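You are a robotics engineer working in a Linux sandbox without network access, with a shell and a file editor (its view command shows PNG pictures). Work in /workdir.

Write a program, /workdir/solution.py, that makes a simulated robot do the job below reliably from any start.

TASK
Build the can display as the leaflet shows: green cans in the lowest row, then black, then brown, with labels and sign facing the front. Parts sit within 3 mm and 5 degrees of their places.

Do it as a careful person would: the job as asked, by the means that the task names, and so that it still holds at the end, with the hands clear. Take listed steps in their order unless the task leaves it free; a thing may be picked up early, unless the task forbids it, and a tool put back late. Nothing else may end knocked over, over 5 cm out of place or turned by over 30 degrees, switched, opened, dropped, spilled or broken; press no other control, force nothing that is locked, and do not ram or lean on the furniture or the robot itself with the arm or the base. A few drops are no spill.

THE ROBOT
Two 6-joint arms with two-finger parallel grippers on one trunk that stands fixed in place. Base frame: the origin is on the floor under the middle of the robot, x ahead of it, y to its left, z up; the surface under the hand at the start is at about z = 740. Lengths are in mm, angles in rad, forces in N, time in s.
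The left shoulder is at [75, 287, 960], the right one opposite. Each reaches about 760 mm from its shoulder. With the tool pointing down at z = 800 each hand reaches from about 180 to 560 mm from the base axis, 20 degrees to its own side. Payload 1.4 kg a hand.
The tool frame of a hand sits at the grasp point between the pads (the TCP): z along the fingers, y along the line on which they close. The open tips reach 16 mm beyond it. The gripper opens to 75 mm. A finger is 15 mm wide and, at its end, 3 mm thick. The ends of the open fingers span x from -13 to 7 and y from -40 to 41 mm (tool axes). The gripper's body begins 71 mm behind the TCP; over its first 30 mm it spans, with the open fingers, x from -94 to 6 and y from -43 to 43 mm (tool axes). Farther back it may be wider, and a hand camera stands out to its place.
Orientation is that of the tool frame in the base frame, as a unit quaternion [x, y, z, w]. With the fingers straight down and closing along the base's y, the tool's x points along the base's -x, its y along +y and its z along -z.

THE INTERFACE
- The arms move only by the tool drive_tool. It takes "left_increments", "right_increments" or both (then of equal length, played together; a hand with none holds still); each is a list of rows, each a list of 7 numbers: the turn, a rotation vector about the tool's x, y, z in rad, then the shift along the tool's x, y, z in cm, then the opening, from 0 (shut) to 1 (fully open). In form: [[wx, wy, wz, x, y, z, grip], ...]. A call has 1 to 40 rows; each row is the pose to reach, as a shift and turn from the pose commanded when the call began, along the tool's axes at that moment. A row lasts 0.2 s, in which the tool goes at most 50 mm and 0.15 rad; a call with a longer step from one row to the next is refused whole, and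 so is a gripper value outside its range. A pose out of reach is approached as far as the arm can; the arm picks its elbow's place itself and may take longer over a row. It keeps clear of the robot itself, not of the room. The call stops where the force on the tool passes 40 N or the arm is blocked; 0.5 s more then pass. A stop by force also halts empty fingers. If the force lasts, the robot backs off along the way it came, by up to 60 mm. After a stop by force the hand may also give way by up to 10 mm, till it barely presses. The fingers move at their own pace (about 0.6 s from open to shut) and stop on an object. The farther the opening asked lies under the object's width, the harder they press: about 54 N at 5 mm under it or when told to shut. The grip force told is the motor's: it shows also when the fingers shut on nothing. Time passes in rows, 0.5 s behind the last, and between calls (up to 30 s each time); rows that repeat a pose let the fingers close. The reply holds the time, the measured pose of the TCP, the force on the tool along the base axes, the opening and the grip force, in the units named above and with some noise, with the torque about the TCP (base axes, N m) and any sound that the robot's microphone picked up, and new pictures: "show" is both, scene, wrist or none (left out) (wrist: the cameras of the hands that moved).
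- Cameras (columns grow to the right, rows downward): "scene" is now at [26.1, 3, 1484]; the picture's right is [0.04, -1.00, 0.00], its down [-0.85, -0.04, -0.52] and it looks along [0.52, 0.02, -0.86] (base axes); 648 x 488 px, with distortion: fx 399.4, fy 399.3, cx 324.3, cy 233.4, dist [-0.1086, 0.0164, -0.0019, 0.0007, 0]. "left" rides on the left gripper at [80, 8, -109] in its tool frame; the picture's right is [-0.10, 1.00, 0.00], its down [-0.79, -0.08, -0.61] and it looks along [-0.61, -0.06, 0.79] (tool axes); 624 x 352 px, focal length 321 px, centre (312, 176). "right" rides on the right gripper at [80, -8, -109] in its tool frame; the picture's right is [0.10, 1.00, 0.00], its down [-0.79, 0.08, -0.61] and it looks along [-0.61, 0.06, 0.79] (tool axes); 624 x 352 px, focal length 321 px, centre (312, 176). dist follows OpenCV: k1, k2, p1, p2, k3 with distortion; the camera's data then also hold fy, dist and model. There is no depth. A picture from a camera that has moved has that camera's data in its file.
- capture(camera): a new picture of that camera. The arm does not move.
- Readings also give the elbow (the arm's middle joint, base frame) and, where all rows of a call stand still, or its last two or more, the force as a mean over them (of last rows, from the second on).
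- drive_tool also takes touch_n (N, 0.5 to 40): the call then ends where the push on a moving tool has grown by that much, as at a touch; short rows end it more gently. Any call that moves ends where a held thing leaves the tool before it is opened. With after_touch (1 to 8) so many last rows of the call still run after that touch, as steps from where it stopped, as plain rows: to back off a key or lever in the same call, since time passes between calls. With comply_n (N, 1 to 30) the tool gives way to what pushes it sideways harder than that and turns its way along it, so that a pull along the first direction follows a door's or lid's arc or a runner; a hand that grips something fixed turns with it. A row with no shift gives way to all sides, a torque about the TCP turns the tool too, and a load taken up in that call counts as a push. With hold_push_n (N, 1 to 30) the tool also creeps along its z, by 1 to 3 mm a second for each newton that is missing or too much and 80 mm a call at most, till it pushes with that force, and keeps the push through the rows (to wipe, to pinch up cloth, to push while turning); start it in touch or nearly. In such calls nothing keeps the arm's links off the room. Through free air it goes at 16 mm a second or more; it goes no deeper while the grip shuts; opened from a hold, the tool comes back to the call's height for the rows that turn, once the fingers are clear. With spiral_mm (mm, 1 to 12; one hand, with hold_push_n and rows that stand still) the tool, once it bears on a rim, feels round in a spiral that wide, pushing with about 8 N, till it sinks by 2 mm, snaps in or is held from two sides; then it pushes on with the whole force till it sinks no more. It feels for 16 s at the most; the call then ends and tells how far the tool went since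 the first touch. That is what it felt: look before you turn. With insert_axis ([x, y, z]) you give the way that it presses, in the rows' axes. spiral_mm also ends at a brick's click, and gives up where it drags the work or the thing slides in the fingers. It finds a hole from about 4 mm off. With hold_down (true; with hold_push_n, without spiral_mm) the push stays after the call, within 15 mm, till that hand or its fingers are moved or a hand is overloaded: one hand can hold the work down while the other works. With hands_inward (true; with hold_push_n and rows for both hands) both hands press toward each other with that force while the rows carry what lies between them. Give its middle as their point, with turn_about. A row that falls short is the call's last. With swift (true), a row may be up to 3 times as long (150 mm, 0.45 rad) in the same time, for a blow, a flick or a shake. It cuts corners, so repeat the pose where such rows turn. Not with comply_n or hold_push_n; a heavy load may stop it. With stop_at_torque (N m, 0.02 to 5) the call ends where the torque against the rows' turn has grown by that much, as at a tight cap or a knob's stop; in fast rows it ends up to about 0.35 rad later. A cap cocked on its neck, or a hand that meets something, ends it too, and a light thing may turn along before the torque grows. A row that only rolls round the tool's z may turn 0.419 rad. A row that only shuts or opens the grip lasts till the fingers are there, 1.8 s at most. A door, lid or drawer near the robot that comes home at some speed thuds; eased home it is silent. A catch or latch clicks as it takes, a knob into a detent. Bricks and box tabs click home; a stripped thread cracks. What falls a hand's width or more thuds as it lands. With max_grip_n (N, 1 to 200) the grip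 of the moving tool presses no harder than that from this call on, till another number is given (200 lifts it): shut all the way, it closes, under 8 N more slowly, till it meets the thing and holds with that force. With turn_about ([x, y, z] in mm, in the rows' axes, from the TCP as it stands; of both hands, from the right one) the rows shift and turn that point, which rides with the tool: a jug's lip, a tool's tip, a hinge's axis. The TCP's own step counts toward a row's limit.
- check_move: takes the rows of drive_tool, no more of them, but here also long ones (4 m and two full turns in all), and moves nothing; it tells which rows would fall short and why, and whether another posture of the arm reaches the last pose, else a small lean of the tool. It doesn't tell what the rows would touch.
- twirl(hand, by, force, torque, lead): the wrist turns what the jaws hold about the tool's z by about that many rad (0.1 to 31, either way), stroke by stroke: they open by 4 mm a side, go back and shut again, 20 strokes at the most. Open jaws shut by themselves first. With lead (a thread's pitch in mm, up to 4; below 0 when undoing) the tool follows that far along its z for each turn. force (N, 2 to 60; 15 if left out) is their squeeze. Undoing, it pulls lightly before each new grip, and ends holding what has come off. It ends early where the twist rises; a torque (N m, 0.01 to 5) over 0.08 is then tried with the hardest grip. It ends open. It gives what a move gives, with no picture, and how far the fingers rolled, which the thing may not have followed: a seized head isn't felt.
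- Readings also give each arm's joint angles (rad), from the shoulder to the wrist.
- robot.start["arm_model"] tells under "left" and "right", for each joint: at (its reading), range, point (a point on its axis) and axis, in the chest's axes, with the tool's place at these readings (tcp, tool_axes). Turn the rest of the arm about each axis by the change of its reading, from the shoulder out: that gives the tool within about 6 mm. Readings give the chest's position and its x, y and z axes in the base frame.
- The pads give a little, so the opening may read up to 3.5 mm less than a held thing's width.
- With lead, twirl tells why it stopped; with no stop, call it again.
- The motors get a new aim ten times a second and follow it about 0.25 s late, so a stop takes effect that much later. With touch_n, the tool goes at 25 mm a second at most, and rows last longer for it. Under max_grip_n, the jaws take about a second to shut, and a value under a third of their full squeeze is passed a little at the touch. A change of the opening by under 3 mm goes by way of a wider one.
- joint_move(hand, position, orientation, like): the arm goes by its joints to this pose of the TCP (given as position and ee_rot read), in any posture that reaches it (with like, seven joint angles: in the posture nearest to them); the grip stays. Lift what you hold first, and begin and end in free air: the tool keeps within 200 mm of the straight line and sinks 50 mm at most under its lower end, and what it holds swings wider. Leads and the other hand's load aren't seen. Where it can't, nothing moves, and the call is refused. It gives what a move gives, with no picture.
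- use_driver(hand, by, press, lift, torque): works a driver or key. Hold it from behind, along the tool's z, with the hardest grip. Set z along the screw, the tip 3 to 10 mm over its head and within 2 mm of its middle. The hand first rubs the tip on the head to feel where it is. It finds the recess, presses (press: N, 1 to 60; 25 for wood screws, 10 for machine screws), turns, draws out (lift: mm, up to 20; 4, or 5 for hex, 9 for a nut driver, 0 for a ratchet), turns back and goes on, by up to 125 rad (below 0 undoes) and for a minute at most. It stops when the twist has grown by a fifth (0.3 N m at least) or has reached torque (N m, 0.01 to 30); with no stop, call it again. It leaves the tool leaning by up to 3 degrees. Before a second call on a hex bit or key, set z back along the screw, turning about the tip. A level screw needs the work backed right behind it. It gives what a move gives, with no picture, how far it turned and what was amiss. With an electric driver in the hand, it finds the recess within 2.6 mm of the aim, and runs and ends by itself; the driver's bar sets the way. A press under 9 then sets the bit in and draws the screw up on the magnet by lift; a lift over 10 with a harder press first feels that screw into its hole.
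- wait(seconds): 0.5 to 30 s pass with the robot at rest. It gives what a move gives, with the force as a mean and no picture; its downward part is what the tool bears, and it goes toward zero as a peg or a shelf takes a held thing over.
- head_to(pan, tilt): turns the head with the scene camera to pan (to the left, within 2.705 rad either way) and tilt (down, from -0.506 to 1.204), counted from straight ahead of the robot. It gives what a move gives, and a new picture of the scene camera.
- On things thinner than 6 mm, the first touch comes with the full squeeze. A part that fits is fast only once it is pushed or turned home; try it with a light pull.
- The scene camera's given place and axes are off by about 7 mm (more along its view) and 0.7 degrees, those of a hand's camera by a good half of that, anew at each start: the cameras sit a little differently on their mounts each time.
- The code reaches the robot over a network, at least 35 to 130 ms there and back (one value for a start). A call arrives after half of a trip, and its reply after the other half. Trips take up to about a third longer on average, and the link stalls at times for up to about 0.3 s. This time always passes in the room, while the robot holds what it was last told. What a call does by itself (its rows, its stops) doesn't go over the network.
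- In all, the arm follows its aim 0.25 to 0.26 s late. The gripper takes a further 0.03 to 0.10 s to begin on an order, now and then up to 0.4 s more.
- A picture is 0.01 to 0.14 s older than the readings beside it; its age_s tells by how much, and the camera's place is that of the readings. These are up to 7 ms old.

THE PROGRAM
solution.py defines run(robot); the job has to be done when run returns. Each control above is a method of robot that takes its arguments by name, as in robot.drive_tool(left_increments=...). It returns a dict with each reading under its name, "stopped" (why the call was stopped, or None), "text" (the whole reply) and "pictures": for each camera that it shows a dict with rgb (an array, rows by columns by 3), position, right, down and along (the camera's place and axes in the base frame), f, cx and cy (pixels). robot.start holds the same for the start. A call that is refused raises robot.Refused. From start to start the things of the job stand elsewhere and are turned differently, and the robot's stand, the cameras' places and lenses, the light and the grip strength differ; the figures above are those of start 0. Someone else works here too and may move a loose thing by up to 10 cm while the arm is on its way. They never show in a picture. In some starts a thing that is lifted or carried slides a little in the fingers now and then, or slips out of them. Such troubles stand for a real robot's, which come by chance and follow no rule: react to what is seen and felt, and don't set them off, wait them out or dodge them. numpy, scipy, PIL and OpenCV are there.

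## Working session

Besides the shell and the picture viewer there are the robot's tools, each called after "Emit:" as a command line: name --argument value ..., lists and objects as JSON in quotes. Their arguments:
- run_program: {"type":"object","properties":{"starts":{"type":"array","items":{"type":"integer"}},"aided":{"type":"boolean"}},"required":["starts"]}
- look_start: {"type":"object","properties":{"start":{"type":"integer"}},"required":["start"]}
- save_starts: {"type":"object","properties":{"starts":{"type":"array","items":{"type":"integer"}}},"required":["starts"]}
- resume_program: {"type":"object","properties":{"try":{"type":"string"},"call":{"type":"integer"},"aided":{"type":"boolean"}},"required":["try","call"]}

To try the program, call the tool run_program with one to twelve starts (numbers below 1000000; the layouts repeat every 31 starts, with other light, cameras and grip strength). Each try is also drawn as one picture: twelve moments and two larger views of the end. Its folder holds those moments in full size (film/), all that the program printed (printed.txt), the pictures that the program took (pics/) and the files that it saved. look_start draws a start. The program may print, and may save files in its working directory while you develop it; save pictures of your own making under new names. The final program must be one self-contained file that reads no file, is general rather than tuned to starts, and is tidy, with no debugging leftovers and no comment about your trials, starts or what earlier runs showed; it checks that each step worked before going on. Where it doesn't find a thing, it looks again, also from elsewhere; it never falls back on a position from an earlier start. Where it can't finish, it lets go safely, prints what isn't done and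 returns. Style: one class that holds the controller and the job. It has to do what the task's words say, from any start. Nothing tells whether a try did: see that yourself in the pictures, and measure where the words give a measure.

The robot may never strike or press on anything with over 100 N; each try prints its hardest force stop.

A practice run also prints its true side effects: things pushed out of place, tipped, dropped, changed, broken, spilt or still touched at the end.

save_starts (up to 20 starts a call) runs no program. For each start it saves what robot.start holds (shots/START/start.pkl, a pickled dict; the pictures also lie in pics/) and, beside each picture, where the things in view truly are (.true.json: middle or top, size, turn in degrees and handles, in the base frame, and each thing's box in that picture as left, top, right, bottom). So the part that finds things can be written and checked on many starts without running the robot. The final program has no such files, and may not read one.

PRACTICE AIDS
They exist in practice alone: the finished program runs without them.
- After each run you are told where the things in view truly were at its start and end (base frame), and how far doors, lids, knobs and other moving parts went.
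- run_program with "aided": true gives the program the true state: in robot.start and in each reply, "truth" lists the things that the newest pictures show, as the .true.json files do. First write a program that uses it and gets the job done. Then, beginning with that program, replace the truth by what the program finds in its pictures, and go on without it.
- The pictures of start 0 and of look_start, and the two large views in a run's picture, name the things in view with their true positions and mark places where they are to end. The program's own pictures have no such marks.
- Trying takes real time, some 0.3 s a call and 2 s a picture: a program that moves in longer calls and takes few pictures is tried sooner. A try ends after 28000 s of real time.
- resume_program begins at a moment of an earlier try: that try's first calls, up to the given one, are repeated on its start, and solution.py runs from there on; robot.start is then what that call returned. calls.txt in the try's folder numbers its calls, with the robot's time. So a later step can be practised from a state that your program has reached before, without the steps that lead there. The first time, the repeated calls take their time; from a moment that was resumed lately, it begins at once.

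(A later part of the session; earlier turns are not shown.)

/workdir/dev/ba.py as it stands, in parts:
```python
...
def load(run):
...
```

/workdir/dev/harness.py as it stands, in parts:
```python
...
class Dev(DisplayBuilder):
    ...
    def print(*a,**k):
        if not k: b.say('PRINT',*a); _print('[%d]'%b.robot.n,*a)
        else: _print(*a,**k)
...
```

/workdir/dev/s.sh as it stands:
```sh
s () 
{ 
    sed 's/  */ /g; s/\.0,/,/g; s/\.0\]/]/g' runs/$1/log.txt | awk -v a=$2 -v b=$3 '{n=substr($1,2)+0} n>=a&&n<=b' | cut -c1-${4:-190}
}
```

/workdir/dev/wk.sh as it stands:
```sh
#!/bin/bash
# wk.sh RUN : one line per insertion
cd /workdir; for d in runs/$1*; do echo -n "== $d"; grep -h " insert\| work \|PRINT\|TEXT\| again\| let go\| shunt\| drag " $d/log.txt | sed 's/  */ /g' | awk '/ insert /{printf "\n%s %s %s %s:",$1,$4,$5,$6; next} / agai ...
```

Emit:
run_program --starts '[2,12,14,5]' --aided true

```text
start 2: the program ran to its end; ended at 113 s after 49 calls; force stops 0; side effects: none; picture: runs/028_start2/film.png
truly, at the start (base frame, mm): display base middle [366.0, -1.0, 752.0], turned -170.0 degrees; stepped side middle [444.0, -183.0, 835.0], turned 3.0 degrees; stepped side middle [446.0, -228.0, 835.0], turned 3.0 degrees; three-well shelf middle [308.0, 307.0, 746.0], turned 102.0 degrees; slim sweet corn tuna can middle [275.0, -335.0, 768.0], turned -123.0 degrees; slim sweet corn tuna can middle [388.0, -437.0, 768.0], turned -65.0 degrees; slim sweet corn tuna can middle [655.0, -300.0, 768.0], turned -11.0 degrees; three-well shelf middle [434.0, 315.0, 746.0], turned -82.0 degrees; slim hot pepper tuna can middle [277.0, -455.0, 768.0], turned -32.0 degrees; slim hot pepper tuna can middle [510.0, -351.0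, 768.0], turned -10.0 degrees; slim hot pepper tuna can middle [594.0, -456.0, 768.0], turned -132.0 degrees; two-well shelf middle [595.0, 251.0, 746.0], turned -91.0 degrees; slim sweet pepper tuna can middle [366.0, -354.0, 768.0], turned -28.0 degrees; slim sweet pepper tuna can middle [474.0, -448.0, 768.0], turned -122.0 degrees; header sign middle [449.0, -273.0, 778.0], turned -177.0 degrees; tuna fillet tin middle [290.0, -580.0, 753.0], turned -87.0 degrees
truly, at the end (base frame, mm): display base middle [366.0, -1.0, 752.0], turned -170.0 degrees; stepped side middle [444.0, -183.0, 835.0], turned 3.0 degrees; stepped side middle [446.0, -228.0, 835.0], turned 3.0 degrees; three-well shelf middle [284.0, 334.0, 746.0], turned 75.0 degrees; slim sweet corn tuna can middle [275.0, -335.0, 768.0], turned -123.0 degrees; slim sweet corn tuna can middle [388.0, -437.0, 768.0], turned -65.0 degrees; slim sweet corn tuna can middle [655.0, -300.0, 768.0], turned -11.0 degrees; three-well shelf middle [432.0, 315.0, 746.0], turned -82.0 degrees; slim hot pepper tuna can middle [277.0, -455.0, 768.0], turned -32.0 degrees; slim hot pepper tuna can middle [510.0, -351.0, 768.0], turned -10.0 degrees; slim hot pepper tuna can middle [594.0, -456.0, 768.0], turned -132.0 degrees; two-well shelf middle [595.0, 251.0, 746.0], turned -91.0 degrees; slim sweet pepper tuna can middle [366.0, -354.0, 768.0], turned -28.0 degrees; slim sweet pepper tuna can middle [474.0, -448.0, 768.0], turned -122.0 degrees; header sign middle [449.0, -273.0, 778.0], turned -177.0 degrees; tuna fillet tin middle [290.0, -580.0, 753.0], turned -87.0 degrees
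[49] Setback: the left arm stopped: stopped in row 9 (left hand): the held thing left the tool; the commanded pose is now the measured one
rgmax()])
                              ~~~~~~~~~~~~~~~~~~~~~~~~~~~~~~~~~~~~~~~~~~~~~~~~~~~~^^
ValueError: attempt to get argmax of an empty sequence

wall 122 cpu 24 {'drive_tool': 66, 'head_to': 2, 'capture': 24} calls 49 t 112.6 placed 0

start 12: the program ran to its end; ended at 1043 s after 587 calls; force stops 0; side effects: none; picture: runs/028_start12/film.png
truly, at the start (base frame, mm): display base middle [375.0, 46.0, 752.0], turned 92.0 degrees; stepped side middle [355.0, -146.0, 835.0], turned 0.0 degrees; stepped side middle [356.0, -191.0, 835.0], turned 0.0 degrees; three-well shelf middle [279.0, 362.0, 746.0], turned -87.0 degrees; slim sweet corn tuna can middle [255.0, -305.0, 768.0], turned -125.0 degrees; slim sweet corn tuna can middle [338.0, -434.0, 768.0], turned -95.0 degrees; slim sweet corn tuna can middle [621.0, -280.0, 768.0], turned -53.0 degrees; three-well shelf middle [370.0, 334.0, 746.0], turned -89.0 degrees; slim hot pepper tuna can middle [227.0, -414.0, 768.0], turned -51.0 degrees; slim hot pepper tuna can middle [421.0, -305.0, 768.0], turned -45.0 degrees; slim hot pepper tuna can middle [571.0, -411.0, 768.0], turned -157.0 degrees; two-well shelf middle [574.0, 419.0, 746.0], turned -160.0 degrees; slim sweet pepper tuna can middle [338.0, -305.0, 768.0], turned -45.0 degrees; slim sweet pepper tuna can middle [455.0, -381.0, 768.0], turned -102.0 degrees; header sign middle [356.0, -236.0, 778.0], turned -180.0 degrees; panel rest middle [356.0, -191.0, 750.0], turned -90.0 degrees
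truly, at the end (base frame, mm): display base middle [361.0, 19.0, 752.0], turned -92.0 degrees; stepped side middle [366.0, 134.0, 838.0], turned -2.0 degrees; stepped side middle [356.0, -96.0, 838.0], turned -2.0 degrees; three-well shelf middle [348.0, 19.0, 815.0], turned 88.0 degrees; slim sweet corn tuna can middle [255.0, -305.0, 768.0], turned -125.0 degrees; slim sweet corn tuna can middle [338.0, -434.0, 768.0], turned -95.0 degrees; slim sweet corn tuna can middle [621.0, -280.0, 768.0], turned -53.0 degrees; three-well shelf middle [286.0, 22.0, 785.0], turned 88.0 degrees; slim hot pepper tuna can middle [227.0, -414.0, 768.0], turned -51.0 degrees; slim hot pepper tuna can middle [348.0, 20.0, 844.0], turned -92.0 degrees; slim hot pepper tuna can middle [350.0, 94.0, 844.0], turned -93.0 degrees; two-well shelf middle [410.0, 17.0, 845.0], turned 88.0 degrees; slim sweet pepper tuna can middle [407.0, -24.0, 874.0], turned -93.0 degrees; slim sweet pepper tuna can middle [411.0, 56.0, 874.0], turned -93.0 degrees; header sign middle [457.0, 13.0, 940.0], turned -94.0 degrees; tuna fillet tin middle [240.0, -530.0, 753.0], turned -87.0 degrees
[88] Setback: the right arm cannot reach that far
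[562] Setback: the right arm fell short
[567] Setback: the right arm fell short
[572] Setback: the right arm fell short
[577] Setback: the right arm fell short
[582] Setback: the right arm fell short
[587] Setback: the right arm fell short
     ~~~~~~~~~~~~~~~^^^^^^^^^
  File "solution.py", line 2121, in persist
    raise RuntimeError('too many attempts')
RuntimeError: too many attempts

wall 1402 cpu 178 {'drive_tool': 901, 'head_to': 2, 'capture': 305, 'joint_move': 5} calls 587 t 1043.2 placed 10

start 14: the program ran to its end; ended at 1058 s after 549 calls; force stops 0; side effects: none; picture: runs/028_start14/film.png
truly, at the start (base frame, mm): display base middle [505.0, 90.0, 752.0], turned -97.0 degrees; stepped side middle [535.0, -90.0, 835.0], turned 0.0 degrees; stepped side middle [535.0, -135.0, 835.0], turned 0.0 degrees; three-well shelf middle [396.0, 399.0, 746.0], turned 112.0 degrees; slim sweet corn tuna can middle [405.0, -255.0, 768.0], turned -125.0 degrees; slim sweet corn tuna can middle [488.0, -337.0, 768.0], turned -65.0 degrees; slim sweet corn tuna can middle [733.0, -240.0, 768.0], turned -16.0 degrees; three-well shelf middle [541.0, 388.0, 746.0], turned -92.0 degrees; slim hot pepper tuna can middle [369.0, -369.0, 768.0], turned -62.0 degrees; slim hot pepper tuna can middle [571.0, -255.0, 768.0], turned -45.0 degrees; slim hot pepper tuna can middle [688.0, -347.0, 768.0], turned -150.0 degrees; two-well shelf middle [628.0, 390.0, 746.0], turned -89.0 degrees; slim sweet pepper tuna can middle [488.0, -250.0, 768.0], turned 93.0 degrees; slim sweet pepper tuna can middle [597.0, -343.0, 768.0], turned -125.0 degrees; header sign middle [535.0, -180.0, 778.0], turned -180.0 degrees; tuna fillet tin middle [390.0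, -480.0, 753.0], turned -87.0 degrees
truly, at the end (base frame, mm): display base middle [422.0, 57.0, 752.0], turned -91.0 degrees; stepped side middle [424.0, 173.0, 838.0], turned -1.0 degrees; stepped side middle [420.0, -58.0, 838.0], turned -1.0 degrees; three-well shelf middle [347.0, 58.0, 785.0], turned 89.0 degrees; slim sweet corn tuna can middle [347.0, 57.0, 814.0], turned -93.0 degrees; slim sweet corn tuna can middle [347.0, 134.0, 814.0], turned -92.0 degrees; slim sweet corn tuna can middle [346.0, -16.0, 814.0], turned -91.0 degrees; three-well shelf middle [410.0, 58.0, 815.0], turned 89.0 degrees; slim hot pepper tuna can middle [411.0, 59.0, 844.0], turned -90.0 degrees; slim hot pepper tuna can middle [411.0, 134.0, 844.0], turned -92.0 degrees; slim hot pepper tuna can middle [410.0, -18.0, 844.0], turned -91.0 degrees; two-well shelf middle [472.0, 56.0, 845.0], turned 89.0 degrees; slim sweet pepper tuna can middle [473.0, 96.0, 874.0], turned -92.0 degrees; slim sweet pepper tuna can middle [472.0, 16.0, 874.0], turned -92.0 degrees; header sign middle [515.0, 56.0, 932.0], turned -91.0 degrees; tuna fillet tin middle [390.0, -480.0, 753.0], turned -87.0 degrees
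wall 1359 cpu 163 {'drive_tool': 904, 'head_to': 4, 'capture': 278} calls 549 t 1058.1 placed 14

start 5: the program ran to its end; ended at 1404 s after 749 calls; force stops 0; side effects: none; picture: runs/028_start5/film.png
truly, at the start (base frame, mm): display base middle [550.0, 107.0, 752.0], turned -171.0 degrees; stepped side middle [479.0, -78.0, 835.0], turned 0.0 degrees; stepped side middle [479.0, -123.0, 835.0], turned 0.0 degrees; three-well shelf middle [347.0, 407.0, 746.0], turned -104.0 degrees; slim sweet corn tuna can middle [352.0, -253.0, 768.0], turned -134.0 degrees; slim sweet corn tuna can middle [438.0, -337.0, 768.0], turned -65.0 degrees; slim sweet corn tuna can middle [657.0, -181.0, 768.0], turned -68.0 degrees; three-well shelf middle [470.0, 399.0, 746.0], turned -93.0 degrees; slim hot pepper tuna can middle [339.0, -346.0, 768.0], turned -38.0 degrees; slim hot pepper tuna can middle [528.0, -246.0, 768.0], turned -13.0 degrees; slim hot pepper tuna can middle [646.0, -310.0, 768.0], turned -157.0 degrees; two-well shelf middle [560.0, 400.0, 746.0], turned -91.0 degrees; slim sweet pepper tuna can middle [438.0, -255.0, 768.0], turned -45.0 degrees; slim sweet pepper tuna can middle [546.0, -338.0, 768.0], turned -127.0 degrees; header sign middle [479.0, -168.0, 778.0], turned 180.0 degrees; tuna fillet tin middle [340.0, -480.0, 753.0], turned -87.0 degrees
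truly, at the end (base frame, mm): display base middle [365.0, 86.0, 752.0], turned -91.0 degrees; stepped side middle [368.0, 201.0, 838.0], turned -2.0 degrees; stepped side middle [362.0, -29.0, 838.0], turned -1.0 degrees; three-well shelf middle [353.0, 86.0, 815.0], turned 89.0 degrees; slim sweet corn tuna can middle [293.0, 162.0, 814.0], turned -92.0 degrees; slim sweet corn tuna can middle [289.0, 89.0, 814.0], turned -92.0 degrees; slim sweet corn tuna can middle [289.0, 14.0, 814.0], turned -91.0 degrees; three-well shelf middle [290.0, 88.0, 785.0], turned 88.0 degrees; slim hot pepper tuna can middle [352.0, 9.0, 844.0], turned -101.0 degrees; slim hot pepper tuna can middle [355.0, 162.0, 844.0], turned -93.0 degrees; slim hot pepper tuna can middle [353.0, 85.0, 844.0], turned -92.0 degrees; two-well shelf middle [415.0, 84.0, 845.0], turned 89.0 degrees; slim sweet pepper tuna can middle [413.0, 45.0, 874.0], turned -92.0 degrees; slim sweet pepper tuna can middle [415.0, 124.0, 874.0], turned -93.0 degrees; header sign middle [458.0, 83.0, 932.0], turned -91.0 degrees; tuna fillet tin middle [340.0, -480.0, 753.0], turned -87.0 degrees
[134] Setback: the left arm fell short
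[557] Setback: the right arm cannot reach that far
wall 2023 cpu 214 {'drive_tool': 1415, 'head_to': 3, 'capture': 377, 'joint_move': 1} calls 749 t 1404.4 placed 14
```

```bash
cd /workdir; dev/wk.sh 028; . dev/s.sh; s 028_start2 30 50 260; s 028_start12 540 570 330
```

```text
== runs/028_start12
[31 shunt long1
[44 shunt long2
[69 drag !Setback: the right arm cannot reach that far
[100 drag
[133 drag
[152 left side : T2/751
[180 right side : T2/751
[211 right side : T2/751
[239 lowest shelf : T2/779
[268 middle shelf : T2/809
[303 top shelf : T2/839
[335 sign  : F2/913 F1/923 F1/924 F3/909 F1/923 T3/903
[443 brown can 1: T1/846
[470 brown can 2: T1/846
[505 black can 1: T1/816
[532 black can 2: T1/816 !right hand out of reach, approached as far as the arm can: r !Setback: the right arm fell short !right hand out of reach, approached as far as the arm can: r !Setback: the right arm fell short !right hand out of re
== runs/028_start14
[45 drag
[66 left side : T2/751
[99 right side : T2/751
[130 lowest shelf : T2/779
[165 middle shelf : T2/809
[187 shunt shor3
[211 top shelf : T2/839
[242 sign  : F3/910 T3/902
[283 shunt can10
[313 brown can 1: T1/846
[339 brown can 2: T1/846
[369 black can 1: T1/816
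[402 black can 2: T1/816
[430 black can 3: T1/816
[456 green can 1: T1/786
[484 green can 2: T1/787
[500 shunt can14
[529 green can 3: T1/786
== runs/028_start2
[29 shunt long1
[43 shunt long2 !stopped in row 9 (left hand): the held thing left the tool;  !Setback: the left arm stopped: stopped in row 9 (left hand):
== runs/028_start5
[31 shunt shor3
[45 shunt long2
[74 drag
[90 drag
[122 drag !left hand out of reach, approached as far as the arm can: ro !Setback: the left arm fell short
[144 left side : T2/751
[177 right side : T2/751
[208 lowest shelf : T2/779
[237 middle shelf : T2/809
[271 top shelf : T2/839
[308 sign  : T3/902
[344 brown can 1: T1/846
[380 brown can 2: F1/850 T1/846
[429 black can 1: T1/816
[460 black can 2: T1/816
[489 shunt can7
[513 black can 3: T1/816
[545 green can 1: T1/787 !Setback: the right arm cannot reach that far
[566 green can 1: T1/786
[594 green can 2: T1/786
[612 shunt can14
[640 green can 3: F1/790 F1/791 F1/790 F1/791 F1/790 F1/791 T1/786
[35 85s] shut 59.8 off [-0.1 -1.2 -0.5] [ 0.2 -0.1 0.1]
[43 97s] let go long1 est [282. 327.9 740.6] yaw 75.4 tilt 0.2 TRUE [284, 334, 746] 75.0 0 z[740, 752]
[43 97s] shunt long2 [440.8 313.4] 114
[43 97s] reach left long2 est [432.3 309.3 740. ] yaw 97.8 tilt 0.0 TRUE [434, 315, 746] -82.0 0 z[740, 752] grasp 10 [ 0. 0. 18.] tilt 0
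[48 110s] shut 59.8 off [-0.3 -0.5 -0.7] [0. 0. 0.2]
[49 113s] TEXT stopped in row 9 (left hand): the held thing left the tool; the commanded pose is now the measured one
[49 113s] PRINT Setback: the left arm stopped: stopped in row 9 (left hand): the held thing left the tool; the commanded pose is now the measured one
[49 113s] Traceback (most recent call last):
[541 982s] lined 5 [-0.6 0.1 -0.1] [-0.1 0.2 0.7] [350, 23, 856] -92.0 9 z[824, 889]
[543 982s] look right 7 seen; can9:0.61/1.00/2 sign6*0.31/1.00/2
[544 986s] lined 1 [-0.9 0.4 -0.1] [-0. 0.2 0.6] [349, 22, 856] -92.0 9 z[823, 888]
[547 991s] look right 8 seen; can9:0.86/1.00/4 sign6*0.19/1.00/0
[547 991s] miss can9 1.0 2.8 1.6 [-1. 0.1 2. ] [-1.6 -0.1 0.1] [349, 21, 845] -93.0 3 z[816, 874]
[547 991s] work True (-1.0 0.2 2.1|-2 -0 0) [349, 21, 845] -93.0 3 z[816, 874]
[550 996s] look right 8 seen; sign6*0.14/1.00/0
[550 996s] let go can9 est [348.7 21.7 816.4] yaw -92.4 tilt 0.7 TRUE [348, 20, 844] -92.0 0 z[816, 872]
[551 996s] miss can9 1.1 1.2 0.7 [-0.8 0.7 0.9] [ 0.7 -0. 0.1] [348, 20, 844] -92.0 0 z[816, 872]
[551 996s] STEP black can 3 of the middle row
[552 996s] look scene 9 seen; sign6*0.10/1.00/0
[552 996s] reach right can7 est [ 226.2 -415.3 740.1] yaw -50.6 tilt 0.0 TRUE [227, -414, 768] -51.0 0 z[740, 796] grasp 60 [ 0. 0. 38.] tilt 10
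[561 1016s] TEXT right hand out of reach, approached as far as the arm can: row 2 (row 2: the arm would meet the robot's body; short by 9.0 mm and 0.0 rad)
[562 1017s] PRINT Setback: the right arm fell short
[563 1017s] reach right can7 est [ 226.2 -415. 740.2] yaw -51.0 tilt 0.0 TRUE [227, -414, 768] -51.0 0 z[740, 796] grasp 60 [ 0. 0. 38.] tilt 10
[566 1021s] TEXT right hand out of reach, approached as far as the arm can: row 2 (row 2: the arm would meet the robot's body; short by 5.0 mm and 0.0 rad)
[567 1022s] PRINT Setback: the right arm fell short
[568 1022s] reach right can7 est [ 226.3 -415. 740.3] yaw -50.1 tilt 0.0 TRUE [227, -414, 768] -51.0 0 z[740, 796] grasp 60 [ 0. 0. 38.] tilt 10
```

View /workdir/runs/028_start14/film.png

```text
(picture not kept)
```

```bash
cd /workdir; . dev/s.sh; s 028_start12 405 450 230 | grep -v lined; echo; s 028_start12 80 90; s 028_start12 178 215 | grep -v lined
```

```text
[406 722s] look right 3 seen;
[406 722s] work False (1.5 2.4 21.3|12 0 -0) [450, 14, 954] -93.0 11 z[923, 984]
[410 727s] look right 4 seen;
[415 734s] look right 3 seen;
[419 739s] look right 3 seen;
[422 745s] look right 4 seen;
[425 748s] look right 4 seen;
[425 748s] miss sign6 1.2 1.4 0.5 [1. 0.5 0.9] [ 0.4 -0.2 -0.1] [453, 14, 933] -92.0 0 z[903, 964]
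[425 748s] work True (0.6 2.3 13.9|11 -1 0) (1.7 0.6 3.4|1 -0 -0) (1.0 0.5 0.9|0 -0 -0) [453, 14, 933] -92.0 0 z[903, 964]
[428 753s] let go sign6 est [455.9 17.5 901.6] yaw -92.5 tilt 0.6 TRUE [453, 14, 932] -92.0 0 z[902, 962]
[429 753s] miss sign6 1.5 1.3 0.6 [ 1.2 0.8 -1. ] [ 0.6 -0.1 0. ] [453, 14, 932] -92.0 0 z[902, 962]
[429 753s] STEP brown can 1 of the top row
[430 753s] look scene 8 seen; can13*0.27/1.00/1
[430 753s] reach right can12 est [ 459.3 -381.9 740.2] yaw -101.8 tilt 0.0 TRUE [455, -381, 768] -102.0 0 z[740, 796] grasp 56 [ 0. 0. 38.] tilt 30
[440 776s] shut 52.2 off [ 4.5 0.2 -0.2] [-0.2 0.5 -0.1]
[443 780s] look right 2 seen; can12*0.84/0.05/1
[443 780s] insert brown can 1 of the top row
[445 794s] post [-201.4 318.1 141. ] cpu 0.2

[88 171s] PRINT Setback: the right arm cannot reach that far
[89 171s] look scene 10 seen; side5*0.47/0.16/0 side4*0.29/0.03/0
[89 171s] reach left base0 est [359.5 60.6 740.4] yaw -178.8 tilt 0.2 TRUE [363, 56, 752] -179.0 0 z[740, 765] grasp 32 [-127.5 40. 29.2] tilt 30
[178 324s] shut 8.5 off [-0.6 -0.2 0.8] [-0.1 -0.1 -0. ]
[180 327s] insert right side
[182 334s] post [-170.2 258.1 249.1] cpu 0.2
[193 349s] miss side4 0.7 0.5 0.2 [-0.2 -0.7 -0.4] [-0.2 -0.1 0. ] [356, -96, 838] -2.0 0 z[751, 926]
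[193 349s] work True (4.1 -1.2 4.2|-0 -4 0) (-0.2 -0.7 -0.5|-0 -0 0) [356, -96, 838] -2.0 0 z[751, 926]
[196 354s] let go side4 est [356.8 -93.3 749. ] yaw -2.5 tilt 3.4 TRUE [356, -96, 838] -2.0 0 z[751, 926]
[197 354s] miss side4 2.9 7.7 3.8 [-2.4 1.5 -2.1] [ 2.5 2.9 -0.3] [356, -96, 838] -2.0 0 z[751, 926]
[199 359s] miss side4 1.3 5.7 1.7 [-0.8 0.4 -2.8] [-0.6 1.6 0.3] [356, -96, 838] -2.0 0 z[751, 926]
[201 361s] miss side4 0.5 4.4 1.3 [ 0.1 0.2 -2.6] [-0.8 0.9 -0.1] [356, -96, 838] -2.0 0 z[751, 926]
[202 361s] reach right side4 est [355.6 -94.9 749.3] yaw -2.7 tilt 0.7 TRUE [356, -96, 838] -2.0 0 z[751, 926] grasp 3 [33. 0. 70.] tilt 35
[209 377s] shut 8.5 off [-0. -1.4 0.4] [0.3 0.1 0.2]
[211 380s] insert right side
[213 387s] post [-171. 258.2 246.1] cpu 0.2
```

```bash
cd /workdir; . dev/s.sh; s 028_start5 420 570 200 | grep -v "lined\|post\|shut"; s 028_start5 130 136 300
```

```text
[429 793s] look right 3 seen; can10*0.85/0.00/5
[429 793s] insert black can 1 of the middle row
[433 808s] look right 7 seen; can10*0.65/0.01/1
[442 823s] miss can10 0.9 1.5 0.9 [-0.8 0.4 1.1] [-0.9 0.2 -0.2] [354, 162, 844] -92.0 1 z[816, 873]
[442 823s] work True (-0.8 0.3 1.0|-1 0 -0) [354, 162, 844] -92.0 1 z[816, 873]
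[445 829s] let go can10 est [372.8 151.2 815.9] yaw -92.8 tilt 0.7 TRUE [354, 162, 844] -92.0 0 z[816, 872]
[446 829s] miss can10 1.1 0.5 1.0 [-1.1 -0.3 0.1] [-0.7 -0.1 0.7] [354, 162, 844] -92.0 0 z[816, 872]
[446 829s] STEP black can 2 of the middle row
[447 829s] reach right can12 est [ 658.4 -329.4 740. ] yaw -156.8 tilt 0.0 TRUE [646, -310, 768] -157.0 0 z[740, 796] grasp 63 [ 0. 0. 38.] tilt 40
[460 859s] look right 0 seen; can12*0.89/0.04/4
[460 859s] insert black can 2 of the middle row
[483 907s] look left 12 seen;
[484 907s] miss can12 1.0 1.7 0.1 [ 1. -0.3 1.7] [ 0. -0.1 0.1] [351, 86, 844] -92.0 1 z[816, 873]
[484 907s] work True (1.0 -0.3 1.7|0 -0 0) [351, 86, 844] -92.0 1 z[816, 873]
[487 912s] let go can12 est [369.8 74.8 816.3] yaw -92.5 tilt 0.8 TRUE [352, 86, 844] -92.0 0 z[816, 872]
[488 912s] miss can12 0.4 0.7 0.9 [ 0.4 -0.1 0.3] [-0.9 -0.3 0.1] [352, 86, 844] -92.0 0 z[816, 872]
[488 912s] STEP black can 3 of the middle row
[489 912s] look scene 6 seen; side5*0.19/1.00/0 shor3*0.03/1.00/0 can8*0.19/0.08/11
[489 912s] shunt can7 [ 350.4 -360.1] -166
[489 912s] reach right can7 est [ 349.5 -359. 740. ] yaw -36.8 tilt 0.0 TRUE [339, -346, 768] -38.0 0 z[740, 796] grasp 258 [ 0. 0. 46.] tilt 10
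[504 950s] let go can7 est [ 346.8 -359.3 741.2] yaw -166.1 tilt 1.8 TRUE [339, -346, 768] -165.0 0 z[740, 796]
[505 950s] reach right can7 est [ 347.3 -359.3 740.2] yaw -166.1 tilt 1.0 TRUE [339, -346, 768] -165.0 0 z[740, 796] grasp 61 [ 0. 0. 38.] tilt 20
[513 964s] insert black can 3 of the middle row
[531 1002s] miss can7 0.8 1.4 1.1 [ 0.6 -0.4 1. ] [-1. -0.4 0.1] [350, 11, 844] -92.0 0 z[816, 872]
[531 1002s] work True (0.6 -0.4 1.1|-1 -0 0) [350, 11, 844] -92.0 0 z[816, 872]
[534 1007s] let go can7 est [367.1 0.7 815.4] yaw -92.5 tilt 0.7 TRUE [350, 11, 844] -92.0 0 z[816, 872]
[535 1007s] miss can7 0.1 0.4 0.9 [-0.1 0. -0. ] [-0.9 -0.1 0.2] [350, 11, 844] -92.0 0 z[816, 872]
[535 1007s] STEP green can 1 of the lowest row
[536 1007s] reach right can9 est [ 363.1 -265.6 739.8] yaw -133.9 tilt 0.0 TRUE [352, -253, 768] -134.0 0 z[740, 796] grasp 60 [ 0. 0. 38.] tilt 10
[545 1029s] look right 2 seen; can9*0.87/0.03/1
[545 1029s] insert green can 1 of the lowest row
[547 1038s] look left 3 seen;
[552 1045s] look left 3 seen;
[555 1051s] look left 2 seen; sign6*0.12/1.00/1
[556 1051s] miss can9 1.5 2.6 1.3 [ 1.4 -0.2 2.4] [ 0.4 -0. -1.2] [292, 162, 815] -93.0 0 z[787, 843]
[556 1051s] work True (1.4 -0.8 2.5|0 -0 -1) [292, 162, 815] -93.0 0 z[787, 843]
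[557 1053s] PRINT Setback: the right arm cannot reach that far
[558 1053s] reach left can9 est [311.1 151.8 788.4] yaw -93.8 tilt 0.4 TRUE [292, 162, 814] -93.0 0 z[786, 842] grasp 60 [ 0. 0. 38.] tilt 10
[566 1072s] insert green can 1 of the lowest row
[131 243s] TEXT left hand out of reach, approached as far as the arm can: row 1 (row 1: the arm would meet the robot's body; short by 15.0 mm and 0.052 rad)
[134 248s] PRINT Setback: the left arm fell short
[135 248s] STEP left side
[136 248s] reach left side5 est [501.1 -96.2 747.9] yaw -1.3 tilt 0.1 TRUE [479, -78, 835] 0.0 0 z[748, 923] grasp 3 [33. 0. 70.] tilt 35
```

```bash
cd /workdir; . dev/s.sh; s 028_start12 445 540 200 | grep -v "lined\|post\|shut" | head -40; echo; s 028_start5 566 760 200 | grep -v "lined\|post\|shut\|reach\| miss " | head -60; cat dev/tr.py dev/mo.py dev/h.py
```

```text
[456 809s] miss can12 1.4 1.2 0.5 [1. 1. 0.9] [ 0.4 0.4 -0. ] [410, 58, 875] -93.0 1 z[846, 904]
[456 809s] work True (1.0 1.0 0.8|0 0 -0) [410, 58, 875] -93.0 1 z[846, 904]
[459 814s] let go can12 est [414.7 59.2 845.7] yaw -91.6 tilt 0.8 TRUE [411, 56, 874] -93.0 0 z[846, 902]
[460 814s] miss can12 0.8 0.5 2.1 [0.3 0.8 0.1] [-0.7 0.5 1.9] [411, 56, 874] -93.0 0 z[846, 902]
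[460 814s] STEP brown can 2 of the top row
[461 814s] look scene 6 seen; can13*0.16/1.00/9 can14*0.22/1.00/0
[461 814s] reach right can11 est [ 340.5 -305.4 740. ] yaw -44.4 tilt 0.0 TRUE [338, -305, 768] -45.0 0 z[740, 796] grasp 56 [ 0. 0. 38.] tilt 30
[470 835s] look right 5 seen; can11*0.82/0.04/2
[470 835s] insert brown can 2 of the top row
[483 861s] look right 6 seen; can11*0.78/0.06/2
[483 861s] miss can11 1.5 0.3 0.6 [1.2 1. 0. ] [ 0.5 -0.3 -0.1] [407, -23, 875] -93.0 1 z[846, 903]
[483 861s] work True (1.2 0.9 0.1|1 -0 -0) [407, -23, 875] -93.0 1 z[846, 903]
[486 866s] let go can11 est [410.3 -22.5 845.4] yaw -92.6 tilt 0.7 TRUE [407, -24, 874] -93.0 0 z[846, 902]
[487 866s] miss can11 1.0 0.6 1.1 [ 0.5 0.9 -0.3] [-0.5 0.4 0.9] [407, -24, 874] -93.0 0 z[846, 902]
[487 866s] STEP black can 1 of the middle row
[491 877s] reach right can13 est [ 576.8 -413.5 739.6] yaw -155.8 tilt 0.0 TRUE [571, -411, 768] -157.0 0 z[740, 796] grasp 49 [ 0. 0. 38.] tilt 20
[505 902s] insert black can 1 of the middle row
[517 933s] look right 3 seen; can13*0.97/0.03/12
[517 933s] miss can13 1.1 1.5 0.7 [ 0.5 -1. 1.2] [-0.6 0.2 -0.1] [350, 94, 844] -93.0 0 z[816, 872]
[517 933s] work True (0.5 -1.0 1.1|-1 0 -0) [350, 94, 844] -93.0 0 z[816, 872]
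[520 938s] let go can13 est [350.2 95.4 816.8] yaw -92.7 tilt 0.4 TRUE [350, 94, 844] -93.0 0 z[816, 872]
[521 938s] miss can13 1.2 1.5 0.5 [ 0.2 -1.2 1.3] [ 0.4 0.2 -0.2] [350, 94, 844] -93.0 0 z[816, 872]
[521 938s] STEP black can 2 of the middle row
[522 938s] reach right can9 est [ 421.9 -306.4 740.1] yaw -44.3 tilt 0.0 TRUE [421, -305, 768] -45.0 0 z[740, 796] grasp 55 [ 0. 0. 38.] tilt 20
[531 961s] look right 2 seen; base0*0.47/1.00/0 can9*0.41/0.06/7
[532 961s] insert black can 2 of the middle row
[536 972s] look right 8 seen; can9:0.60/1.00/5 sign6*0.18/1.00/0

[566 1072s] insert green can 1 of the lowest row
[580 1096s] work True (1.4 0.8 0.8|0 -0 -1) [292, 162, 814] -92.0 1 z[786, 842]
[583 1101s] let go can9 est [312.1 151.9 786.8] yaw -93.2 tilt 0.4 TRUE [292, 162, 814] -92.0 0 z[786, 842]
[584 1101s] STEP green can 2 of the lowest row
[594 1122s] insert green can 2 of the lowest row
[607 1150s] work True (-0.1 -1.5 1.2|0 -0 0) [289, 88, 814] -92.0 0 z[786, 842]
[610 1155s] let go can8 est [306.7 78.6 786.7] yaw -92.5 tilt 0.2 TRUE [289, 88, 814] -92.0 0 z[786, 842]
[611 1155s] STEP green can 3 of the lowest row
[612 1155s] shunt can14 [ 507.9 -266.3] -122
[631 1198s] let go can14 est [ 510.1 -266.5 740.3] yaw -122.2 tilt 0.5 TRUE [498, -251, 768] -121.0 0 z[740, 796]
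[640 1213s] insert green can 3 of the lowest row
[657 1247s] work False (-4.3 0.1 5.2|0 0 1) [288, 17, 819] -91.0 1 z[790, 847]
[673 1274s] work False (-4.4 0.8 5.8|1 0 1) [289, 17, 819] -91.0 0 z[791, 847]
[682 1287s] look right 6 seen; can14:0.82/1.00/2 can12*0.47/1.00/1 can7*0.13/1.00/0
[685 1294s] work False (-1.6 0.9 5.3|2 -0 2) [287, 15, 819] -91.0 1 z[790, 847]
[696 1310s] look right 7 seen; can14:0.85/1.00/1 shor3*0.46/1.00/0 can7*0.17/1.00/4
[699 1316s] work False (-3.2 2.6 5.1|1 0 2) [289, 16, 819] -91.0 0 z[791, 847]
[715 1343s] work False (-1.5 3.0 4.2|1 -0 2) [290, 14, 819] -91.0 1 z[790, 847]
[726 1361s] work False (-2.9 0.8 4.1|-0 0 1) [289, 15, 819] -92.0 0 z[791, 847]
[743 1389s] work True (-1.2 1.6 1.1|1 -0 2) [289, 14, 814] -91.0 1 z[786, 843]
[746 1393s] let go can14 est [304.7 4.1 786.6] yaw -91.7 tilt 0.2 TRUE [289, 14, 814] -91.0 0 z[786, 842]
import sys,glob,pickle
# tr.py run name-substring lo hi : truth over looks
d='/workdir/runs/'+sys.argv[1]; last=None
for n in sorted(int(f.split('_')[-1][:-4]) for f in glob.glob(d+'/look_*.pkl')):
    if not int(sys.argv[3])<=n<=int(sys.argv[4]): continue
    T=pickle.load(open(d+'/look_%d.pkl'%n,'rb'))[3]
    s=[(t['centre'],t['yaw'],t['tilt'],t['foot_top_z']) for t in T if any(k in t['name'] for k in sys.argv[2].split(','))]
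    if s!=last and s: print(n,*s); last=s
import sys,glob,cv2,numpy as np
# mo.py run cols scale n1 n2 ... (a-b ranges)
d='/workdir/runs/'+sys.argv[1]; cols=int(sys.argv[2]); k=float(sys.argv[3]); F={int(f[-8:-4]):f for f in glob.glob(d+'/v*.jpg')}; sel=[]
for a in sys.argv[4:]:
    lo,hi=(a.split('-')*2)[:2] if '-' not in a else a.split('-'); sel+=[F[n] for n in sorted(F) if int(lo)<=n<=int(hi)]
ims=[]
for f in sel:
    im=cv2.imread(f)
    if im.shape[0]>600: n=im[:32,:90].copy(); im=im[130:658,60:996].copy(); im[:32,:90]=n
    ims.append(cv2.resize(im,None,fx=k,fy=k,interpolation=cv2.INTER_AREA))
while len(ims)%cols: ims.append(ims[0]*0)
cv2.imwrite('/workdir/dev/a.png',np.vstack([np.hstack(ims[i:i+cols]) for i in range(0,len(ims),cols)]))
import glob,pickle,sys,time,cv2,numpy as np
exec(''.join(open(f).read() for f in sorted(glob.glob('/workdir/src/*.py'))))
np.set_printoptions(precision=2,suppress=True,linewidth=200)
NAMES={'display base':'base','stepped side':'side','three-well shelf':'long row','two-well shelf':'short row','header sign':'sign'}
def truth_parts(T):
    return [(NAMES.get(t['name'],'can'),flat(*t['centre'][:2],t['yaw']*RAD,t['foot_top_z'][0]),t['name']) for t in T if t['name'] in NAMES or 'slim' in t['name']]
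def compare(b,T):
    o=[]
    for p in b.parts:
        w=b.where(p); c=[t for k,t,n in truth_parts(T) if k==p.shape.kind]
        t=min(c,key=lambda t:norm(t[:3,3]-w[:3,3])); o.append('%s%d(%.0f,%.0f,%.0f)'%(p.shape.kind[:2],p.number,*(w-t)[:2,3],0 if p.shape.round else wrap(yaw_of(w)-yaw_of(t),np.pi)/RAD))
    return ' '.join(o)
def draw(b,v,s=1.5,parts=None):
    im=cv2.resize(np.clip(v.image*np.where(v.mask,1,.6)[...,None],0,255).astype(np.uint8)[:,:,::-1],None,fx=s,fy=s,interpolation=cv2.INTER_CUBIC); C=b.where(v); vars(v).pop('solids',None)
    for p in b.parts if parts is None else parts:
        if p.lost: continue
        t=b.where(p); e=b.visible_edges(v,C,p.shape,t,p); col=(0,255,0) if p.number in getattr(v,'seen',[]) else (0,0,255) if p.number in getattr(v,'missed',[]) else (255,0,255)
        for u in project(v,apply(inverse(C)@t,e[:,0])): cv2.circle(im,tuple(np.round(((u+.5)*s-.5)*16).astype(int)),11,col,-1,cv2.LINE_AA,4)
    return im[::-1,::-1].copy() if v.parent is not None else im
def montage(ims,cols,out='/workdir/dev/a.png'):
    H=max(i.shape[0] for i in ims);W=max(i.shape[1] for i in ims); ims=[cv2.copyMakeBorder(i,0,H-i.shape[0],0,W-i.shape[1],0) for i in ims]
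    while len(ims)%cols: ims.append(ims[0]*0)
    cv2.imwrite(out,np.vstack([np.hstack(ims[i:i+cols]) for i in range(0,len(ims),cols)]))
import zlib,os
class FakeCam:
    def capture(s,camera): return s.r
def load_look(run,n):
    z,cam,p,T=pickle.load(open('/workdir/runs/%s/look_%d.pkl'%(run,n),'rb')); b=DisplayBuilder.__new__(DisplayBuilder); vars(b).update(pickle.loads(zlib.decompress(z)))
    for q in b.parts: q.shape=SHAPES[q.shape.kind]
    p['rgb']=cv2.imdecode(p['rgb'],1); b.robot=FakeCam(); b.robot.r={'pictures':{cam:p}}
    return b,{'scene':b.head,'left':b.left,'right':b.right}[cam],T
```

```bash
cd /workdir; python3 dev/tr.py 028_start12 sign 425 587; python3 dev/tr.py 028_start5 "hot pepper" 640 760;  python3 dev/mo.py 028_start12 3 0.55 517-536; python3 - <<'EOF'
import pickle,glob
for f in sorted(glob.glob('/workdir/runs/028_start12/look_5[0-4]*.pkl')): print(f[-7:-4],pickle.load(open(f,'rb'))[1],end='; ')
EOF
```

```text
425 ([453.0, 14.0, 933.0], -92.0, 0, [903.0, 964.0])
428 ([453.0, 14.0, 932.0], -92.0, 0, [902.0, 962.0])
455 ([453.0, 19.0, 932.0], -92.0, 0, [902.0, 962.0])
459 ([453.0, 15.0, 932.0], -92.0, 0, [902.0, 962.0])
482 ([454.0, 17.0, 932.0], -92.0, 2, [902.0, 962.0])
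486 ([453.0, 15.0, 932.0], -92.0, 0, [902.0, 962.0])
526 ([457.0, 13.0, 940.0], -94.0, 4, [901.0, 979.0])
546 ([457.0, 14.0, 940.0], -94.0, 4, [901.0, 979.0])
550 ([457.0, 13.0, 940.0], -94.0, 4, [901.0, 979.0])
640 ([350.0, 11.0, 844.0], -92.0, 0, [816.0, 872.0]) ([353.0, 163.0, 844.0], -93.0, 0, [816.0, 872.0]) ([352.0, 87.0, 844.0], -92.0, 0, [816.0, 872.0])
650 ([351.0, 10.0, 844.0], -93.0, 0, [816.0, 872.0]) ([353.0, 163.0, 844.0], -93.0, 0, [816.0, 872.0]) ([352.0, 86.0, 844.0], -92.0, 0, [816.0, 872.0])
656 ([351.0, 10.0, 844.0], -93.0, 0, [816.0, 872.0]) ([354.0, 162.0, 844.0], -93.0, 0, [816.0, 872.0]) ([352.0, 86.0, 844.0], -92.0, 0, [816.0, 872.0])
666 ([352.0, 12.0, 844.0], -96.0, 1, [816.0, 872.0]) ([354.0, 162.0, 844.0], -93.0, 0, [816.0, 872.0]) ([353.0, 86.0, 844.0], -92.0, 0, [816.0, 872.0])
667 ([352.0, 12.0, 844.0], -97.0, 0, [816.0, 872.0]) ([354.0, 162.0, 844.0], -93.0, 0, [816.0, 872.0]) ([353.0, 86.0, 844.0], -92.0, 0, [816.0, 872.0])
672 ([352.0, 12.0, 844.0], -98.0, 0, [816.0, 872.0]) ([354.0, 162.0, 844.0], -93.0, 0, [816.0, 872.0]) ([353.0, 86.0, 844.0], -92.0, 0, [816.0, 872.0])
681 ([353.0, 12.0, 844.0], -100.0, 1, [816.0, 873.0]) ([354.0, 162.0, 844.0], -93.0, 0, [816.0, 872.0]) ([353.0, 86.0, 844.0], -92.0, 0, [816.0, 872.0])
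684 ([352.0, 12.0, 844.0], -100.0, 0, [816.0, 872.0]) ([354.0, 162.0, 844.0], -93.0, 0, [816.0, 872.0]) ([353.0, 86.0, 844.0], -92.0, 0, [816.0, 872.0])
695 ([353.0, 12.0, 844.0], -102.0, 1, [816.0, 873.0]) ([354.0, 162.0, 844.0], -93.0, 0, [816.0, 872.0]) ([353.0, 86.0, 844.0], -92.0, 0, [816.0, 872.0])
698 ([352.0, 12.0, 844.0], -101.0, 0, [816.0, 872.0]) ([355.0, 162.0, 844.0], -93.0, 0, [816.0, 872.0]) ([353.0, 86.0, 844.0], -92.0, 0, [816.0, 872.0])
710 ([352.0, 12.0, 844.0], -102.0, 0, [816.0, 872.0]) ([355.0, 162.0, 844.0], -93.0, 0, [816.0, 872.0]) ([353.0, 86.0, 844.0], -92.0, 0, [816.0, 872.0])
714 ([352.0, 10.0, 844.0], -100.0, 0, [816.0, 872.0]) ([355.0, 162.0, 844.0], -93.0, 0, [816.0, 872.0]) ([353.0, 86.0, 844.0], -92.0, 0, [816.0, 872.0])
725 ([352.0, 9.0, 844.0], -100.0, 0, [816.0, 872.0]) ([355.0, 162.0, 844.0], -93.0, 0, [816.0, 872.0]) ([353.0, 86.0, 844.0], -92.0, 0, [816.0, 872.0])
726 ([352.0, 10.0, 844.0], -100.0, 0, [816.0, 872.0]) ([355.0, 162.0, 844.0], -93.0, 0, [816.0, 872.0]) ([353.0, 86.0, 844.0], -92.0, 0, [816.0, 872.0])
729 ([352.0, 9.0, 844.0], -100.0, 0, [816.0, 872.0]) ([355.0, 162.0, 844.0], -93.0, 0, [816.0, 872.0]) ([353.0, 86.0, 844.0], -92.0, 0, [816.0, 872.0])
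735 ([353.0, 10.0, 844.0], -101.0, 1, [816.0, 872.0]) ([355.0, 162.0, 844.0], -93.0, 0, [816.0, 872.0]) ([353.0, 85.0, 844.0], -92.0, 0, [816.0, 872.0])
736 ([352.0, 10.0, 844.0], -101.0, 0, [816.0, 872.0]) ([355.0, 162.0, 844.0], -93.0, 0, [816.0, 872.0]) ([353.0, 85.0, 844.0], -92.0, 0, [816.0, 872.0])
742 ([352.0, 9.0, 844.0], -101.0, 0, [816.0, 872.0]) ([355.0, 161.0, 844.0], -93.0, 0, [816.0, 872.0]) ([353.0, 85.0, 844.0], -92.0, 0, [816.0, 872.0])
743 ([352.0, 9.0, 844.0], -101.0, 0, [816.0, 872.0]) ([355.0, 162.0, 844.0], -93.0, 0, [816.0, 872.0]) ([353.0, 85.0, 844.0], -92.0, 0, [816.0, 872.0])
505 right; 508 left; 509 right; _51 left; 512 left; 513 right; 516 left; 517 right; 520 right; 521 left; 522 scene; 526 right; _53 left; 531 right; 532 right; 535 left; 536 right; 542 left; 543 right; 546 left; 547 right; 
```

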